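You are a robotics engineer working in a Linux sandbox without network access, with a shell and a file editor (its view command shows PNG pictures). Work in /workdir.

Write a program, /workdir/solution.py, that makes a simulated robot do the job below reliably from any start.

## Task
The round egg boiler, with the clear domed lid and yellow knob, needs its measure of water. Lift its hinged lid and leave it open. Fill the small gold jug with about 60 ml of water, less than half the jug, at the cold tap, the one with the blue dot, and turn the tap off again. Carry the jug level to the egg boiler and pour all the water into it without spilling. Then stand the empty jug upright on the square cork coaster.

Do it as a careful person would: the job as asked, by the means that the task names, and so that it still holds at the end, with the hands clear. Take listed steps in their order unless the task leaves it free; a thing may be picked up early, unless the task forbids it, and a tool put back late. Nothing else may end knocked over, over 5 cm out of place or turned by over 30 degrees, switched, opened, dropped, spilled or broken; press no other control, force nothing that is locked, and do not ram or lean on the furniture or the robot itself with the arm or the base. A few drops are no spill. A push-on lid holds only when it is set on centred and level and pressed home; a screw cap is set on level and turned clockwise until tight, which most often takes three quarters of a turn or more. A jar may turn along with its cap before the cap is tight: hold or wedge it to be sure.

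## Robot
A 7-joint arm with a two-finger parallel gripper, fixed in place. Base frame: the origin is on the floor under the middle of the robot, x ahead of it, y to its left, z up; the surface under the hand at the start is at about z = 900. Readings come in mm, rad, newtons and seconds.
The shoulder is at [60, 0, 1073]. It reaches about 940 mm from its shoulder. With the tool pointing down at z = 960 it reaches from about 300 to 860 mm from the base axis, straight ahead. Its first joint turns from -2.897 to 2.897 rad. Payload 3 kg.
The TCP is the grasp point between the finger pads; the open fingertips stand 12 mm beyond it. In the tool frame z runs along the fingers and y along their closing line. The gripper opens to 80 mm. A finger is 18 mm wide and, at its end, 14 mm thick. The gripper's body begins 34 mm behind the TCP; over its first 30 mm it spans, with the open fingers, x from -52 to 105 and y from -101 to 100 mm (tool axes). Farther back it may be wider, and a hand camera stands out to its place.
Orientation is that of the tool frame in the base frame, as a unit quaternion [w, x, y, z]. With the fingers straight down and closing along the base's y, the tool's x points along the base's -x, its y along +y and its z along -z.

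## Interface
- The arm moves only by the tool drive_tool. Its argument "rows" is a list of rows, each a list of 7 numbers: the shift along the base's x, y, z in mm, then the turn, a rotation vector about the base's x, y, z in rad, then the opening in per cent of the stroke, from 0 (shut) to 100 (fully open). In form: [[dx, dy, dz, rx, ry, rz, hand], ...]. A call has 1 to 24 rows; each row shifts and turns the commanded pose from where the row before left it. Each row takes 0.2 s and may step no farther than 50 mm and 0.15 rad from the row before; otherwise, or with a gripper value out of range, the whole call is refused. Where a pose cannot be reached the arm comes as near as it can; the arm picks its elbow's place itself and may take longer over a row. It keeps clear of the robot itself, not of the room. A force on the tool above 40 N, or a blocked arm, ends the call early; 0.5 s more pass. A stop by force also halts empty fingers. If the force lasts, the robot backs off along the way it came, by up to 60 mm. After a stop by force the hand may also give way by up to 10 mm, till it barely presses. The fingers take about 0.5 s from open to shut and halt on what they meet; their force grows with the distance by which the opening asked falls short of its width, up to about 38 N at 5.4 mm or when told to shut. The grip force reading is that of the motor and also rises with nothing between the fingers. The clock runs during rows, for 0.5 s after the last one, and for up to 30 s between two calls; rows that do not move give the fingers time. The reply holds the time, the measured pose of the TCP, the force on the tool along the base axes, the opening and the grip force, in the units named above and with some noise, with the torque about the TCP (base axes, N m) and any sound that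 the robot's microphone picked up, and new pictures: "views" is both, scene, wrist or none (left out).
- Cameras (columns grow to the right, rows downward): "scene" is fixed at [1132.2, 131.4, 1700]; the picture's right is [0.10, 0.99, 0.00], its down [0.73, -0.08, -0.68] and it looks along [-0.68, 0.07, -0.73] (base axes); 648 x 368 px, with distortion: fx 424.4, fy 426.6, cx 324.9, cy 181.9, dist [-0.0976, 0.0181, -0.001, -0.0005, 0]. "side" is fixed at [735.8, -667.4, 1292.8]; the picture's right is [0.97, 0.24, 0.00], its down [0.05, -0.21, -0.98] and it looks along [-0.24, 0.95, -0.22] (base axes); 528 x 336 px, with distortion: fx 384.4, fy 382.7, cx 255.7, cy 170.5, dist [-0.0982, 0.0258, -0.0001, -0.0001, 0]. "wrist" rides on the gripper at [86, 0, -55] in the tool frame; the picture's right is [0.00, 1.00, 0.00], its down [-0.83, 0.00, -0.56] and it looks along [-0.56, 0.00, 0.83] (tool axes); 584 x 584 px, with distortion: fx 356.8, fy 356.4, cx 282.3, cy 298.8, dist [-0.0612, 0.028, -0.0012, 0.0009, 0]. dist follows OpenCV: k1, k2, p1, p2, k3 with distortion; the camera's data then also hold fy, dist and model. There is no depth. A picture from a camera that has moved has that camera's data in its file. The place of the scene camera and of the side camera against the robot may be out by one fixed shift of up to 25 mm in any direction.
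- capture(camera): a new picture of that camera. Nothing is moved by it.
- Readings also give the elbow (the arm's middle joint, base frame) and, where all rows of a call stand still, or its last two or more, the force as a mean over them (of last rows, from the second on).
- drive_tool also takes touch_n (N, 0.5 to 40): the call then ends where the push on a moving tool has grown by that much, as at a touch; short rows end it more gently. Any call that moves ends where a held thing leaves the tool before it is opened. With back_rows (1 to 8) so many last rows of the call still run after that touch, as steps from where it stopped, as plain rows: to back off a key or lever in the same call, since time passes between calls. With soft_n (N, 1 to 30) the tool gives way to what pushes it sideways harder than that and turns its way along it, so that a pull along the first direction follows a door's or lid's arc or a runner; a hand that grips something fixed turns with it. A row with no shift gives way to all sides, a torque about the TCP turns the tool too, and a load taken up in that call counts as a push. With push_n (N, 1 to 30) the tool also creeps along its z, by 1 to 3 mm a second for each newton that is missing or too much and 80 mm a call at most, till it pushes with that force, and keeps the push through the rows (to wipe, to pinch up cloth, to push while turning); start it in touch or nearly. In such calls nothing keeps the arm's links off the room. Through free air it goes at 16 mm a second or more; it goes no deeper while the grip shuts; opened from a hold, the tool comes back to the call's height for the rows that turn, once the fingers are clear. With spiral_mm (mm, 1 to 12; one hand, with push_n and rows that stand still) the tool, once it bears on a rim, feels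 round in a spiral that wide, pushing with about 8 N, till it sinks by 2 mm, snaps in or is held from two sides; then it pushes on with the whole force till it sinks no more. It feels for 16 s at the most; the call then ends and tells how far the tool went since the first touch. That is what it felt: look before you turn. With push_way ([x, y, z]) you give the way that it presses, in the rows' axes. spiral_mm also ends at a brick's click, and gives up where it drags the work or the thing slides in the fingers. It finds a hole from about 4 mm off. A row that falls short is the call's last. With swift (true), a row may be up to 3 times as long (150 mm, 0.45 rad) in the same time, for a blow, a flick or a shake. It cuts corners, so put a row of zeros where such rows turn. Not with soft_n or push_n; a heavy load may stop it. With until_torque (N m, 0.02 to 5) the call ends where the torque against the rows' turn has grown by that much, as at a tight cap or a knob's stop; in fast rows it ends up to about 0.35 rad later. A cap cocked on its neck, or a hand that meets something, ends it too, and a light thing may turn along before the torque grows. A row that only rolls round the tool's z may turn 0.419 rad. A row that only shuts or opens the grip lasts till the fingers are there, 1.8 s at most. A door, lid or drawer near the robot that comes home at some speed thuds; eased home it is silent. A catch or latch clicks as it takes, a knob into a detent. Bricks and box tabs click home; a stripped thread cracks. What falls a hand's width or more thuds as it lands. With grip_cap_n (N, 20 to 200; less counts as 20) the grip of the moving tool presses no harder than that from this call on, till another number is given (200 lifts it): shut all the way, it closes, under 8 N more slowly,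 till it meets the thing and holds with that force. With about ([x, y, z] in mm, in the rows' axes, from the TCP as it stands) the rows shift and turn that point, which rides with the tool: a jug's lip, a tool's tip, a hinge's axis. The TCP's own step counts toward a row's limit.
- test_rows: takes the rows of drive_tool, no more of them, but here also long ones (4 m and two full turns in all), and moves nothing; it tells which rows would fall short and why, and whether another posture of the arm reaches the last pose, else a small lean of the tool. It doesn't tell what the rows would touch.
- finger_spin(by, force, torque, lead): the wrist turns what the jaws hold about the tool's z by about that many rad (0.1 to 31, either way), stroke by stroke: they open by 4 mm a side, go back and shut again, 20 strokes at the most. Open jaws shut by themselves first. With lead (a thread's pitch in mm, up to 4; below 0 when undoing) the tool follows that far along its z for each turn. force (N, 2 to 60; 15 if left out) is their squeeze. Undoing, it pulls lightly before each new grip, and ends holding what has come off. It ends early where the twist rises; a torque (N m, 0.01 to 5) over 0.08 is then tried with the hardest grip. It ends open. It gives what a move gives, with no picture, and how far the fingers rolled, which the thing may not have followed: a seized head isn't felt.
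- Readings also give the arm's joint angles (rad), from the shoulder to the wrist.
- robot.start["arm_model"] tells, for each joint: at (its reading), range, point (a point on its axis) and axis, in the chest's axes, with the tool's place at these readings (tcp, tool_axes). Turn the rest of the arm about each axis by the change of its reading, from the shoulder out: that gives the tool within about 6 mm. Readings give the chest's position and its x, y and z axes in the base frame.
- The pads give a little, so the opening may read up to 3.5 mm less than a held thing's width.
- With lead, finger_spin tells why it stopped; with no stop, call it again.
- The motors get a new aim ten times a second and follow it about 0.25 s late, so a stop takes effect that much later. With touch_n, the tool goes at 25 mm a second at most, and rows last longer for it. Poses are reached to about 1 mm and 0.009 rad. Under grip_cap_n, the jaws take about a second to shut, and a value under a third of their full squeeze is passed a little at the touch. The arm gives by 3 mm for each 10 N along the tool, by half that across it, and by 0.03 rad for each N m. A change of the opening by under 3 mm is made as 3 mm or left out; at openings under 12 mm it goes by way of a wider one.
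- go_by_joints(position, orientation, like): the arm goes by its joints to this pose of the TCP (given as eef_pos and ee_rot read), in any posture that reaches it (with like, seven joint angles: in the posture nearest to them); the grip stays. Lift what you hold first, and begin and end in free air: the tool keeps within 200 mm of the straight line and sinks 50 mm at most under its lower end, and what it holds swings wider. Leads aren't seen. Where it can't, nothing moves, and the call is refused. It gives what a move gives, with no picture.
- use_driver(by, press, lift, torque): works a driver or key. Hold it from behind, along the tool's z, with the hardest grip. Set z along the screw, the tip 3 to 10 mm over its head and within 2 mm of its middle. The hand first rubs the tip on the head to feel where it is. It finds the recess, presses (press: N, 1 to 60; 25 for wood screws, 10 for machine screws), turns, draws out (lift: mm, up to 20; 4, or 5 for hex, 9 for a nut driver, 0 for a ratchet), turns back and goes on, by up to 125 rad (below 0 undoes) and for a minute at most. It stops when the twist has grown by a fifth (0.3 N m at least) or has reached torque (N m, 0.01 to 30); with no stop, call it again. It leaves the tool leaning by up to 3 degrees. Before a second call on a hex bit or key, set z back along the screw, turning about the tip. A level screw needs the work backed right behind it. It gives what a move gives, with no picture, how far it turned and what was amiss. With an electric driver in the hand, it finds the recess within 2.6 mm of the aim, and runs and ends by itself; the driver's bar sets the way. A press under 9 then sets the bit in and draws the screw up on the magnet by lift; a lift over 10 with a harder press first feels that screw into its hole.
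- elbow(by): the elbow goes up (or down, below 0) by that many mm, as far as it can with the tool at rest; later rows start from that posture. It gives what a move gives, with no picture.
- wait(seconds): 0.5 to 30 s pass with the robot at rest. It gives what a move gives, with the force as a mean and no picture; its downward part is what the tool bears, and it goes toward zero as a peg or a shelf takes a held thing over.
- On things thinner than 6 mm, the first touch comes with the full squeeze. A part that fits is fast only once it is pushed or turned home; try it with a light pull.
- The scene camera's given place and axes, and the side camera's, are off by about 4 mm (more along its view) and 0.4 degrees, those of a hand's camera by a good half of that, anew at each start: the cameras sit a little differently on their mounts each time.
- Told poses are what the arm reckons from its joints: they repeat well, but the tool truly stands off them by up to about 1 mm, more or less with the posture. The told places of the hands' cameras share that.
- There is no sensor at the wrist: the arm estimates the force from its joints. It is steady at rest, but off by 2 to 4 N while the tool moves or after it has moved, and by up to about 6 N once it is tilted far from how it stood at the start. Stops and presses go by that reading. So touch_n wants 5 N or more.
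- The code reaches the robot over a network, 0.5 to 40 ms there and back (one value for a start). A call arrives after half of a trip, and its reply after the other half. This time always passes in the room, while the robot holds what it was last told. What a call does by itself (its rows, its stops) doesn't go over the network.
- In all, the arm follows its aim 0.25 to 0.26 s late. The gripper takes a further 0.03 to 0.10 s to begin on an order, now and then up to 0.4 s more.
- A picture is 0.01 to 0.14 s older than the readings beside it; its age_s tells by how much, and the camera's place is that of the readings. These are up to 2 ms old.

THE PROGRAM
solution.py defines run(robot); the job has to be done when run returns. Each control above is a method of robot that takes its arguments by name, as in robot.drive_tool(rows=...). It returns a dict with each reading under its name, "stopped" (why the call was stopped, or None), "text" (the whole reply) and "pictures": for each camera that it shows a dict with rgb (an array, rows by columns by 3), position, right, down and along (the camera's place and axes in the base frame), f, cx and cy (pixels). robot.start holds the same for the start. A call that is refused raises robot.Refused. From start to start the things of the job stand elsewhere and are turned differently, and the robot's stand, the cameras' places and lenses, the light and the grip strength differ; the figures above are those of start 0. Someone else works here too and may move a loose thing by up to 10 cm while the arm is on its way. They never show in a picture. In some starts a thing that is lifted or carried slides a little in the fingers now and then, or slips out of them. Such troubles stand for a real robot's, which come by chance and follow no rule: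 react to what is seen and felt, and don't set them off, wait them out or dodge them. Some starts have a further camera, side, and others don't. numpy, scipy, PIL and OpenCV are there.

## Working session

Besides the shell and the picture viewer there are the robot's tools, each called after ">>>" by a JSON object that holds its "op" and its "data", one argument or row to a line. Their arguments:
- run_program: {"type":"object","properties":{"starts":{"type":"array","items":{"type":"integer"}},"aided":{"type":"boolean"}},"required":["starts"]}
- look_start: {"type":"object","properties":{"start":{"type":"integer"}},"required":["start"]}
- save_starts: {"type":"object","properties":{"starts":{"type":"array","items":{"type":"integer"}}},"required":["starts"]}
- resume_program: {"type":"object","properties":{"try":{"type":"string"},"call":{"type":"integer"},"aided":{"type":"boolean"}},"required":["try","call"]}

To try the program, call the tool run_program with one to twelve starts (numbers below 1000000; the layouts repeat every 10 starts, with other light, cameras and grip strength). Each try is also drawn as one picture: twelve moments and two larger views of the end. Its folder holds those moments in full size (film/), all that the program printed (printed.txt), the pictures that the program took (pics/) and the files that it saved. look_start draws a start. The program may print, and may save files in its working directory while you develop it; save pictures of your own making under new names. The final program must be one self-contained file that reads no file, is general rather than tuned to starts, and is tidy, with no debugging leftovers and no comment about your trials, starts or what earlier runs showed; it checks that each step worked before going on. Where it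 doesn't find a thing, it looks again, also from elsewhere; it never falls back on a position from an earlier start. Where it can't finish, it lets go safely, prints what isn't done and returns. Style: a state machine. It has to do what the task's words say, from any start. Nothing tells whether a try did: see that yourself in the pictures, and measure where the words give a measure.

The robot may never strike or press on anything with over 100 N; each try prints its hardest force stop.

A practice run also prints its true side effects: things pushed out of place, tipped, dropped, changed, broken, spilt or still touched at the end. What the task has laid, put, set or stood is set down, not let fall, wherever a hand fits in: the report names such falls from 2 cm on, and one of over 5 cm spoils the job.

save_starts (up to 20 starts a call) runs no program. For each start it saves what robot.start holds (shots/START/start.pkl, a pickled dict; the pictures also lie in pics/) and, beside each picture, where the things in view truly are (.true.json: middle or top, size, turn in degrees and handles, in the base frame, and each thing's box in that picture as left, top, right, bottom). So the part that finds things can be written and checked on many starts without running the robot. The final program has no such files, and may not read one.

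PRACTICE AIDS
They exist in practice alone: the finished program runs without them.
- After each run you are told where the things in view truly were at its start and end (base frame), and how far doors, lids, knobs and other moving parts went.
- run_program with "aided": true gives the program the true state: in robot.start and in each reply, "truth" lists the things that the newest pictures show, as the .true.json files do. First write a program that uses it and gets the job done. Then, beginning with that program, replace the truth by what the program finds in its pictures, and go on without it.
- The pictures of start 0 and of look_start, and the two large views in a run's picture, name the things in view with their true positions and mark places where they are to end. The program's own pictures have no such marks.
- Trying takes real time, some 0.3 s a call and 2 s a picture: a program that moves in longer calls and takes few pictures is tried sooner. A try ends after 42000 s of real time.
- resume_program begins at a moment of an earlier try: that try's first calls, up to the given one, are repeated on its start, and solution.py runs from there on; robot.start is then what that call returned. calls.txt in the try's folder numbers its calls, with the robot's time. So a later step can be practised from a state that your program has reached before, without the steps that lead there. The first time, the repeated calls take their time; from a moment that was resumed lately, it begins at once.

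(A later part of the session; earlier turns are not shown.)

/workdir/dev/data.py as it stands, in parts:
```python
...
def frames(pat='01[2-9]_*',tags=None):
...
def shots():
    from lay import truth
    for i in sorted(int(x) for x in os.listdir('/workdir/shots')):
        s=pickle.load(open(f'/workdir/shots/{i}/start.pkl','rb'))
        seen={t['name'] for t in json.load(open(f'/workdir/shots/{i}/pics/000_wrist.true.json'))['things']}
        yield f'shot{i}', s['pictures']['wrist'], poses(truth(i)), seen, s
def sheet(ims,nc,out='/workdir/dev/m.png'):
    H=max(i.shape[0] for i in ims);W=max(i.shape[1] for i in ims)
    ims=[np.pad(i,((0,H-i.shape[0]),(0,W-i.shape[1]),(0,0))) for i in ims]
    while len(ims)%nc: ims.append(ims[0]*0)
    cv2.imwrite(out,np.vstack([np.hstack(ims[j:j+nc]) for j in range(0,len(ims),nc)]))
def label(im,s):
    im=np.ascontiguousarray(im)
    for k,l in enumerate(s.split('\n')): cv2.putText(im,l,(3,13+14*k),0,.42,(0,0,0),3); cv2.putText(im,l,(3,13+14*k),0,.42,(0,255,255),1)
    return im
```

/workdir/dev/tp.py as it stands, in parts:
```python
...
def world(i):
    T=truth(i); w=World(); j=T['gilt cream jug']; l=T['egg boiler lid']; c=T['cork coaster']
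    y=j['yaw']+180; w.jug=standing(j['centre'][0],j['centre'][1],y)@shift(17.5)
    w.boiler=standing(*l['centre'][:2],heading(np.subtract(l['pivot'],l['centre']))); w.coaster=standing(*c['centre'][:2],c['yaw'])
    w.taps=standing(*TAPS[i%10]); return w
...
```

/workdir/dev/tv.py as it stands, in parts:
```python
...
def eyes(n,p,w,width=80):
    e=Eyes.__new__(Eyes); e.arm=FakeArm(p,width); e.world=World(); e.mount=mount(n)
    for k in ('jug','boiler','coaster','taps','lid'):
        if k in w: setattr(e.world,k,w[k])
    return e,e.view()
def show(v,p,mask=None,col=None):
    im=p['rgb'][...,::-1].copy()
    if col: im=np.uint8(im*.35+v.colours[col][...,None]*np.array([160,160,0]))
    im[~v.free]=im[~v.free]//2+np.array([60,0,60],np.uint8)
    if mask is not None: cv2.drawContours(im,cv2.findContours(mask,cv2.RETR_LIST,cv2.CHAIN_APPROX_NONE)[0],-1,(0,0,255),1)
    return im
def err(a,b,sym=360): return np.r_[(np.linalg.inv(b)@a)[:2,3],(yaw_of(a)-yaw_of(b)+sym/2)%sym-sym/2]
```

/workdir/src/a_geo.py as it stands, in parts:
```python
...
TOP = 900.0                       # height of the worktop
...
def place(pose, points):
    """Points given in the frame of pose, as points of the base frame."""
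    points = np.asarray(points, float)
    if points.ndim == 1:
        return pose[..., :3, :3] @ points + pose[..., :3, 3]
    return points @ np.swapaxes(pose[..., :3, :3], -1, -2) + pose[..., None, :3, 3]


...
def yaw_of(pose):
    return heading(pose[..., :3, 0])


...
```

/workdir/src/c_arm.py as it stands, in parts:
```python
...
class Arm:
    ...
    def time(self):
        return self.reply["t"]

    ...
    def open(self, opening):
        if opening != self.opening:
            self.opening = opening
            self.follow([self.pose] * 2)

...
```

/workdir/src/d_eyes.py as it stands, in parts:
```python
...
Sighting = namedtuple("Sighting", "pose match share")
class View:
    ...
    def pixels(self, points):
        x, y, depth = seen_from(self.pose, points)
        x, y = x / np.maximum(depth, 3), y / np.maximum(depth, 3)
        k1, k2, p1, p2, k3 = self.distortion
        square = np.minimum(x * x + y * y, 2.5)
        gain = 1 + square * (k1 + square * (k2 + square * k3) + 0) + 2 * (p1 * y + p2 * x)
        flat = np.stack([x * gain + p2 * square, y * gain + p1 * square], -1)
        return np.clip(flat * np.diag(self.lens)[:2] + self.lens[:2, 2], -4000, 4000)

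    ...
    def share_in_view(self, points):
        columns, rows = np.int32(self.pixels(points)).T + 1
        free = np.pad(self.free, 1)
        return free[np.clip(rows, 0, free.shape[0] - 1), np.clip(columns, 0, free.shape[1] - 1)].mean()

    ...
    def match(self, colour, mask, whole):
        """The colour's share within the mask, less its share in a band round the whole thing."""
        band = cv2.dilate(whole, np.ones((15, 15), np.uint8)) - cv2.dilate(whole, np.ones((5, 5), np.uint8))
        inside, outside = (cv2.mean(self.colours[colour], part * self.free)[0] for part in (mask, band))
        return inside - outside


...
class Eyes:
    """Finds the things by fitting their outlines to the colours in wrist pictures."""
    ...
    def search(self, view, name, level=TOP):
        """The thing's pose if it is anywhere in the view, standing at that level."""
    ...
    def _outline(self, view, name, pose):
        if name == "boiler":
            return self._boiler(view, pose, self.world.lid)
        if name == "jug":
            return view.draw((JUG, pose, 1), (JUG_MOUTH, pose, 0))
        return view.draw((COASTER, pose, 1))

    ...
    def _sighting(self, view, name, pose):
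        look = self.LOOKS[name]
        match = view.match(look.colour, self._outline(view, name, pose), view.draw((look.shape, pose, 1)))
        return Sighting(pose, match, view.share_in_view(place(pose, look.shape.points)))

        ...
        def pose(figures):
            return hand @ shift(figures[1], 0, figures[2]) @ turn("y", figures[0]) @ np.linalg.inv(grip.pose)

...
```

```bash
cd /workdir; cat dev/data.py dev/tv.py dev/tv1.py dev/tp.py; ls runs/017_start29 runs/017_start23 | head -150; ls shots/0 shots/0/*
```

```text
import sys,glob,pickle,json,os; sys.path.insert(0,'/workdir/dev')
import numpy as np, cv2
exec(open('/workdir/src/a_geo.py').read()+open('/workdir/src/b_plan.py').read())
np.set_printoptions(precision=2,suppress=True,linewidth=200)
def poses(T):
    w={}
    if 'gilt cream jug' in T:
        j=T['gilt cream jug']; w['jug']=standing(*j['centre'][:2],j['yaw']+180,j['foot_top_z'][0])@shift(17.5); w['tilt']=j['tilt']
    if 'egg boiler lid' in T:
        l=T['egg boiler lid']; w['boiler']=standing(*l['pivot'][:2],heading(np.array(l['axis']))-90)@shift(-90); w['lid']=l['now']
    if 'cork coaster' in T:
        c=T['cork coaster']; w['coaster']=standing(*c['centre'][:2],c['yaw'],c['foot_top_z'][0])
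    if 'cold tap' in T:
        t=T['cold tap']; w['taps']=standing(*t['pivot'][:2],45*round((heading(np.subtract(t['pivot'],t['handles'][0]))-t['now'])/45)); w['lever']=t['now']
    return w
def frames(pat='01[2-9]_*',tags=None):
    for d in sorted(glob.glob('/workdir/runs/'+pat)):
        T={}
        for f in sorted(glob.glob(d+'/[0-9][0-9][0-9]_*.pkl')):
            r=pickle.load(open(f,'rb'))
            if 'tag' not in r: continue
            for t in r.get('truth',[]): T[t['name']]=t
            if 'wrist' not in r['pictures'] or (tags and r['tag'] not in tags): continue
            yield f[14:-4], r['pictures']['wrist'], poses(T), {t['name'] for t in r.get('truth',[])}, r
def shots():
    from lay import truth
    for i in sorted(int(x) for x in os.listdir('/workdir/shots')):
        s=pickle.load(open(f'/workdir/shots/{i}/start.pkl','rb'))
        seen={t['name'] for t in json.load(open(f'/workdir/shots/{i}/pics/000_wrist.true.json'))['things']}
        yield f'shot{i}', s['pictures']['wrist'], poses(truth(i)), seen, s
def sheet(ims,nc,out='/workdir/dev/m.png'):
    H=max(i.shape[0] for i in ims);W=max(i.shape[1] for i in ims)
    ims=[np.pad(i,((0,H-i.shape[0]),(0,W-i.shape[1]),(0,0))) for i in ims]
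    while len(ims)%nc: ims.append(ims[0]*0)
    cv2.imwrite(out,np.vstack([np.hstack(ims[j:j+nc]) for j in range(0,len(ims),nc)]))
def label(im,s):
    im=np.ascontiguousarray(im)
    for k,l in enumerate(s.split('\n')): cv2.putText(im,l,(3,13+14*k),0,.42,(0,0,0),3); cv2.putText(im,l,(3,13+14*k),0,.42,(0,255,255),1)
    return im
exec(open('/workdir/dev/data.py').read()+open('/workdir/src/d_eyes.py').read())
import itertools,time
class FakeArm:
    def __init__(s,p,width): s.p=p; s.width=width
    def picture(s): return s.p
MOUNTS={}
def mount(n):
    k=n.split('/')[0]
    if k not in MOUNTS:
        if k.startswith('shot'): p=pickle.load(open(f'/workdir/shots/{k[4:]}/start.pkl','rb'))['pictures']['wrist']
        else: p=json.load(open(f'/workdir/runs/{k}/pics/000_wrist.json'))
        R=Rotation.from_matrix(np.transpose([p[a] for a in ('right','down','along')])).as_matrix()
        m=shift(86,0,-55); m[:3,:3]=np.diag([-1,1,-1])@R; MOUNTS[k]=m
    return MOUNTS[k]
def eyes(n,p,w,width=80):
    e=Eyes.__new__(Eyes); e.arm=FakeArm(p,width); e.world=World(); e.mount=mount(n)
    for k in ('jug','boiler','coaster','taps','lid'):
        if k in w: setattr(e.world,k,w[k])
    return e,e.view()
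def show(v,p,mask=None,col=None):
    im=p['rgb'][...,::-1].copy()
    if col: im=np.uint8(im*.35+v.colours[col][...,None]*np.array([160,160,0]))
    im[~v.free]=im[~v.free]//2+np.array([60,0,60],np.uint8)
    if mask is not None: cv2.drawContours(im,cv2.findContours(mask,cv2.RETR_LIST,cv2.CHAIN_APPROX_NONE)[0],-1,(0,0,255),1)
    return im
def err(a,b,sym=360): return np.r_[(np.linalg.inv(b)@a)[:2,3],(yaw_of(a)-yaw_of(b)+sym/2)%sym-sym/2]
exec(open('/workdir/dev/tv.py').read())
want={'016_start4/002_survey':('gold',80),'017_start29/026_near_jug':('gold',40),'016_start4/020_lifted':('gold',11.5),'017_start29/035_carried':('gold',11.5),'016_start4/005_boiler':('cream',80),'016_start4/009_near_boiler':('cream',48),'016_start4/010_lid':('cream',80),'016_start4/043_water':('gold',80),'016_start6/045_water':('cork',80),'017_start23/001_survey':('gold',80),'017_start23/003_survey':('cork',80),'017_start29/001_survey':('cream',80)}
ims=[]
for n,p,w,seen,r in frames():
    if n in want:
        e,v=eyes(n,p,w,want[n][1]); ims.append(label(cv2.resize(show(v,p,None,want[n][0]),(480,480)),n+' '+want[n][0]))
sheet(ims,4)
import sys,time,pickle; sys.path.insert(0,'/workdir/dev')
import numpy as np
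exec(open('/workdir/src/a_geo.py').read()+open('/workdir/src/b_plan.py').read())
from lay import truth
np.set_printoptions(precision=2,suppress=True,linewidth=200)
TAPS={0:(648,506,45),1:(100,816,90),2:(100,816,90),3:(766,-250,0),4:(507,790,45),5:(50,766,90),6:(295,861,45),7:(507,790,45),8:(150,766,90),9:(766,-350,0)}
def world(i):
    T=truth(i); w=World(); j=T['gilt cream jug']; l=T['egg boiler lid']; c=T['cork coaster']
    y=j['yaw']+180; w.jug=standing(j['centre'][0],j['centre'][1],y)@shift(17.5)
    w.boiler=standing(*l['centre'][:2],heading(np.subtract(l['pivot'],l['centre']))); w.coaster=standing(*c['centre'][:2],c['yaw'])
    w.taps=standing(*TAPS[i%10]); return w
def gd(g): 
    z=g.pose[:3,2]; return 'tilt%d roll%d side%d'%(round(np.degrees(np.arccos(-z[2]))),0 if g.pose[2,0]<=1e-6 else 180,heading(z))
if __name__=='__main__':
  for i in map(int,sys.argv[1:]):
    st=pickle.load(open(f'/workdir/shots/{i}/start.pkl','rb')); w=world(i); P=Planner(st,w); print('=== L',i)
    t=time.time(); r=P.rank(knob_routes(w)); print('knob',len(r),r and (round(r[0].cost,2),r[0].choice,(np.linalg.inv(w.boiler)@r[0].poses[[0,-1]])[:,:3,2].ravel(),r[0].joints),round(time.time()-t,1))
    if r and r[0].choice<90:
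        w.lid=r[0].choice; r=P.rank(push_routes(w)); print('push',len(r),r and (round(r[0].cost,2),wrap(heading(r[0].poses[0][:3,2])-yaw_of(w.boiler)),np.degrees(np.arccos(-r[0].poses[[0,-1],2,2])),r[0].joints))
    w.lid=91
    r=P.rank(lever_routes(w)); print('lever',[(round(x.cost,2),x.choice[:3,2]) for x in r[:2]])
    t=time.time(); r=carry_routes(P,HANDLE_GRIPS,w.jug,fill_ends(w)); print('fill',len(r),r and (round(r[0].cost,2),gd(r[0].choice[0]),r[0].choice[1][1,2,3],wrap(yaw_of(r[0].choice[2][0])-yaw_of(w.taps)),r[0].joints),round(time.time()-t,1))
    if not r:
        t=time.time(); r=carry_routes(P,NECK_GRIPS,w.jug,parking_ends(w)); print('G0',len(r),r and (round(r[0].cost,2),gd(r[0].choice[0]),r[0].choice[2][-1,:3,3]),round(time.time()-t,1))
        if not r: continue
        w.jug=r[0].choice[2][-1]; r=carry_routes(P,HANDLE_GRIPS,w.jug,fill_ends(w)); print('fill',len(r),r and (round(r[0].cost,2),gd(r[0].choice[0])))
    q=r[0].joints[None]
    for p in r[0].poses: q=P.model.reach(q,p[None],3)[0]
    g,_,e,_=r[0].choice; q=P.model.reach(q,(e[0]@g.pose)[None],6)[0]
    t=time.time(); r=carry_routes(P,[g],e[0],parking_ends(w),q[0]); w.jug=r[0].choice[2][-1]; print('park',len(r),round(r[0].cost,2),seen_from(w.taps,w.jug[:3,3]),wrap(yaw_of(w.jug)-bearing(w.jug[:3,3])),round(time.time()-t,1))
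    t=time.time(); r=carry_routes(P,HANDLE_GRIPS,w.jug,pour_ends(w)); print('pour',len(r),r and (round(r[0].cost,2),gd(r[0].choice[0]),r[0].choice[1][1,2,3],r[0].choice[3],'delta',wrap(yaw_of(r[0].choice[2][0])-bearing(w.boiler[:3,3])),seen_from(w.boiler,place(r[0].choice[2][-1],SPOUT)),r[0].joints),round(time.time()-t,1))
runs/017_start23:
000_survey.pkl
001_survey.pkl
002_survey.pkl
003_survey.pkl
004_taps.pkl
005_boiler.pkl
006_near_boiler.pkl
007_near_boiler.pkl
008_near_boiler.pkl
009_near_boiler.pkl
010_lid.pkl
011_lid.pkl
012_jug.pkl
013_stream.pkl
014_stream.pkl
015_jug.pkl
016_near_jug.pkl
017_near_jug.pkl
018_near_jug.pkl
019_near_jug.pkl
020_lifted.pkl
021_carried.pkl
022_lifted.pkl
023_carried.pkl
024_low.pkl
025_stream.pkl
026_stream.pkl
027_boiler.pkl
028_coaster.pkl
029_jug.pkl
030_water.pkl
031_jug.pkl
032_near_jug.pkl
033_near_jug.pkl
034_near_jug.pkl
035_near_jug.pkl
036_lifted.pkl
037_carried.pkl
038_near_boiler.pkl
039_near_boiler.pkl
040_poured.pkl
041_lifted.pkl
042_carried.pkl
043_low.pkl
044_jug.pkl
045_water.pkl
calls.txt
film
film.png
pics
printed.txt
solution.py

runs/017_start29:
000_survey.pkl
001_survey.pkl
002_survey.pkl
003_survey.pkl
004_taps.pkl
005_boiler.pkl
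006_near_boiler.pkl
007_near_boiler.pkl
008_near_boiler.pkl
009_near_boiler.pkl
010_lid.pkl
011_lid.pkl
012_jug.pkl
013_jug.pkl
014_near_jug.pkl
015_near_jug.pkl
016_near_jug.pkl
017_near_jug.pkl
018_lifted.pkl
019_carried.pkl
020_low.pkl
021_jug.pkl
022_stream.pkl
023_stream.pkl
024_jug.pkl
025_near_jug.pkl
026_near_jug.pkl
027_jug.pkl
028_near_jug.pkl
029_near_jug.pkl
030_near_jug.pkl
031_near_jug.pkl
032_lifted.pkl
033_carried.pkl
034_lifted.pkl
035_carried.pkl
036_low.pkl
037_stream.pkl
038_stream.pkl
039_boiler.pkl
040_coaster.pkl
041_jug.pkl
042_water.pkl
043_jug.pkl
044_near_jug.pkl
045_near_jug.pkl
046_near_jug.pkl
047_near_jug.pkl
048_lifted.pkl
049_carried.pkl
050_near_boiler.pkl
051_near_boiler.pkl
052_poured.pkl
053_lifted.pkl
054_carried.pkl
055_low.pkl
056_jug.pkl
057_water.pkl
calls.txt
film
film.png
pics
printed.txt
solution.py
shots/0/start.pkl

shots/0:
pics
start.pkl

shots/0/pics:
000_scene.json
000_scene.png
000_scene.true.json
000_side.json
000_side.png
000_side.true.json
000_wrist.json
000_wrist.png
000_wrist.true.json
```

```bash
cd /workdir; sed -i 's/square \* (k1 + square \* (k2 + square \* k3) + 0)/square * (k1 + square * (k2 + square * k3))/' src/d_eyes.py
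cat > dev/tv2.py <<'E'
exec(open('/workdir/dev/tv.py').read())
TN={'jug':'gilt cream jug','boiler':'egg boiler','coaster':'cork coaster','taps':'cold tap'}
name=sys.argv[1]; pat=sys.argv[2] if len(sys.argv)>2 else '01[6-9]_*'
src=list(frames(pat,{'survey','taps','boiler','jug','coaster','lid'}))+(list(shots()) if len(sys.argv)<3 else [])
ims=[];E=[];t0=time.time()
for n,p,w,seen,r in src:
    e,v=eyes(n,p,w)
    if name=='boiler' and 'lid' not in w: e.world.lid=0
    lev=w[name][2,3] if name in w and name!='taps' else TOP
    t=time.time(); pose=e.search(v,name,lev if name=='jug' else TOP); t=time.time()-t
    tr=w.get(name)
    if name=='taps': sh=v.share_in_view(place(tr,[(0,0,153),(6,190,153)])) if tr is not None else 0
    else: sh=v.share_in_view(place(tr,Eyes.LOOKS[name].shape.points)) if tr is not None else 0
    tag=n.split('_')[-1]
    if pose is None:
        if sh>0.9:
            m=e._sighting(v,name,tr).match if name!='taps' else 0
            print('MISS',n,'share %.2f match@truth %.2f'%(sh,m),'dist %.0f'%np.linalg.norm(v.pose[:3,3]-tr[:3,3])); ims.append(label(cv2.resize(show(v,p,e._outline(v,name,tr) if name!='taps' else None),(400,400)),'MISS '+n))
    elif tr is None: print('found, no truth',n,pose[:2,3],round(yaw_of(pose)))
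    else:
        d=err(pose,tr,90 if name=='coaster' else 360); m=e._sighting(v,name,pose) if name!='taps' else Sighting(0,0,0)
        if tag==name: E.append(np.r_[d,m.match])
        if np.hypot(*d[:2])>(4 if tag==name else 10) or abs(d[2])>(5 if tag==name else 12):
            print('OFF ',n,d,'match %.2f share %.2f t %.1f'%(m.match,m.share,t)); ims.append(label(cv2.resize(show(v,p,e._outline(v,name,pose) if name!='taps' else None),(400,400)),'OFF '+n))
E=np.array(E); print(len(src),'frames',time.time()-t0,'close',len(E),'mean',E.mean(0),'sd',E.std(0),'max',np.abs(E).max(0),'minmatch',E[:,3].min())
if ims: sheet(ims[:16],4,f'/workdir/dev/m_{name}.png')
E
export OMP_NUM_THREADS=1; (python3 dev/tv2.py jug > /tmp/o_jug 2>&1; python3 dev/tv2.py taps > /tmp/o_taps 2>&1) & (python3 dev/tv2.py boiler > /tmp/o_boiler 2>&1; python3 dev/tv2.py coaster > /tmp/o_coaster 2>&1); wait; tail -n 40 /tmp/o_jug /tmp/o_taps /tmp/o_boiler /tmp/o_coaster
```

```text
==> /tmp/o_jug <==
OFF  016_start4/000_survey [ -13.48  -17.42 -141.21] match 0.60 share 1.00 t 0.1
MISS 016_start4/001_survey share 1.00 match@truth 0.88 dist 509
OFF  016_start4/002_survey [-11.37  -1.46 174.86] match 0.75 share 1.00 t 0.1
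OFF  016_start4/003_survey [-376.48  277.73  -17.31] match 0.62 share 1.00 t 0.1
MISS 016_start4/012_jug share 1.00 match@truth 0.90 dist 338
MISS 016_start4/015_jug share 1.00 match@truth 0.90 dist 338
MISS 016_start4/042_jug share 1.00 match@truth 0.89 dist 338
MISS 016_start6/002_survey share 1.00 match@truth 0.68 dist 484
MISS 016_start6/012_jug share 1.00 match@truth 0.70 dist 338
MISS 016_start6/015_jug share 1.00 match@truth 0.73 dist 338
OFF  016_start6/031_jug [ 4.32 -2.66  0.07] match 0.89 share 1.00 t 0.1
MISS 017_start20/005_boiler share 0.94 match@truth 0.90 dist 481
MISS 017_start20/016_jug share 1.00 match@truth 0.89 dist 330
MISS 017_start22/000_survey share 1.00 match@truth 0.87 dist 462
MISS 017_start22/001_survey share 1.00 match@truth 0.88 dist 509
OFF  017_start22/010_lid [ 719.09 -429.97  110.66] match 0.72 share 0.84 t 0.3
MISS 017_start22/011_jug share 1.00 match@truth 0.92 dist 338
MISS 017_start22/014_jug share 1.00 match@truth 0.91 dist 338
MISS 017_start22/043_jug share 1.00 match@truth 0.94 dist 339
MISS 017_start23/044_jug share 1.00 match@truth 0.87 dist 339
MISS 017_start24/003_survey share 1.00 match@truth 0.82 dist 507
MISS 017_start24/012_jug share 1.00 match@truth 0.84 dist 338
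MISS 017_start24/015_jug share 1.00 match@truth 0.86 dist 337
MISS 017_start24/044_jug share 1.00 match@truth 0.79 dist 337
OFF  017_start26/000_survey [ -11.59   -3.92 -136.42] match 0.77 share 1.00 t 0.1
OFF  017_start28/001_survey [  1.8   -4.33 -58.59] match 0.83 share 1.00 t 0.1
MISS 017_start28/012_jug share 1.00 match@truth 0.93 dist 336
MISS 017_start28/015_jug share 1.00 match@truth 0.93 dist 336
OFF  017_start28/017_jug [  1.49  -1.48 -51.35] match 0.81 share 1.00 t 0.1
OFF  017_start28/018_jug [ -0.24  -0.6  -61.78] match 0.77 share 1.00 t 0.1
OFF  017_start28/019_jug [  0.56  -1.24 -58.64] match 0.78 share 1.00 t 0.1
OFF  017_start28/020_jug [  0.22  -1.44 -59.7 ] match 0.77 share 1.00 t 0.1
OFF  shot8 [  1.12  -2.74 -51.  ] match 0.81 share 1.00 t 0.1
OFF  shot10 [   3.96  -16.46 -118.98] match 0.79 share 0.88 t 0.2
MISS shot11 share 1.00 match@truth 0.87 dist 503
OFF  shot12 [  3.23  -0.35 178.18] match 0.94 share 1.00 t 0.1
MISS shot14 share 1.00 match@truth 0.86 dist 536
OFF  shot15 [ -10.9   -16.08 -136.45] match 0.65 share 1.00 t 0.2
150 frames 22.56997513771057 close 30 mean [ 0.06 -0.33 -7.97  0.88] sd [ 1.31  1.27 19.63  0.05] max [ 4.32  3.48 61.78  0.93] minmatch 0.7721765745081934

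==> /tmp/o_taps <==
found, no truth 016_start6/002_survey [299.81 858.66] 45
OFF  016_start6/004_taps [ 2.22 -4.46 -0.03] match 0.00 share 0.00 t 0.0
found, no truth 017_start21/001_survey [102.43 815.64] 90
found, no truth 017_start22/002_survey [ 99.49 813.11] 90
OFF  017_start24/004_taps [-7.33 -0.72 -0.11] match 0.00 share 0.00 t 0.0
found, no truth 017_start26/001_survey [294.57 856.33] 45
found, no truth 017_start28/002_survey [149.77 766.64] 90
found, no truth 017_start29/001_survey [ 763.8  -346.45] 0
found, no truth shot10 [649.81 508.83] 45
found, no truth shot13 [ 710.52 -302.65] 0
150 frames 7.831815958023071 close 8 mean [-1.8  -0.38  0.09  0.  ] sd [2.5  1.77 0.16 0.  ] max [7.33 4.46 0.39 0.  ] minmatch 0.0

==> /tmp/o_boiler <==
MISS 016_start4/005_boiler share 1.00 match@truth 0.91 dist 432
MISS 016_start6/005_boiler share 1.00 match@truth 0.71 dist 436
OFF  016_start6/029_boiler [ 5.86 -3.54 -0.59] match 0.98 share 1.00 t 0.2
MISS 017_start20/005_boiler share 1.00 match@truth 0.95 dist 436
MISS 017_start22/005_boiler share 1.00 match@truth 0.63 dist 437
OFF  017_start22/010_lid [  1.97   2.08 148.22] match 0.87 share 1.00 t 0.3
MISS 017_start24/005_boiler share 1.00 match@truth 0.76 dist 431
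OFF  017_start24/027_boiler [-2.13 -4.57 -1.72] match 0.99 share 1.00 t 0.2
OFF  017_start28/005_boiler [-137.01    3.66 -164.77] match 0.83 share 1.00 t 0.3
OFF  shot5 [ 3.88  4.88 12.32] match 0.98 share 1.00 t 0.2
150 frames 38.22976350784302 close 10 mean [-12.61  -1.19 -17.5    0.94] sd [41.51  2.47 49.1   0.04] max [137.01   4.57 164.77   0.99] minmatch 0.8348859441121922

==> /tmp/o_coaster <==
MISS 016_start4/042_jug share 1.00 match@truth 0.39 dist 343
OFF  016_start6/030_coaster [-4.78 -1.49 -0.69] match 0.92 share 1.00 t 0.1
MISS 016_start6/044_jug share 1.00 match@truth 0.39 dist 343
MISS 017_start20/048_jug share 1.00 match@truth 0.52 dist 343
MISS 017_start22/043_jug share 1.00 match@truth 0.37 dist 343
MISS 017_start23/044_jug share 1.00 match@truth 0.44 dist 343
OFF  017_start24/028_coaster [-3.99  1.52 -0.17] match 0.97 share 1.00 t 0.1
MISS 017_start24/044_jug share 1.00 match@truth 0.31 dist 342
MISS 017_start29/056_jug share 1.00 match@truth 0.48 dist 342
150 frames 16.81447982788086 close 7 mean [-0.81 -0.19 -0.07  0.96] sd [2.51 1.11 0.36 0.02] max [4.78 1.52 0.69 0.99] minmatch 0.9186072731877883
```

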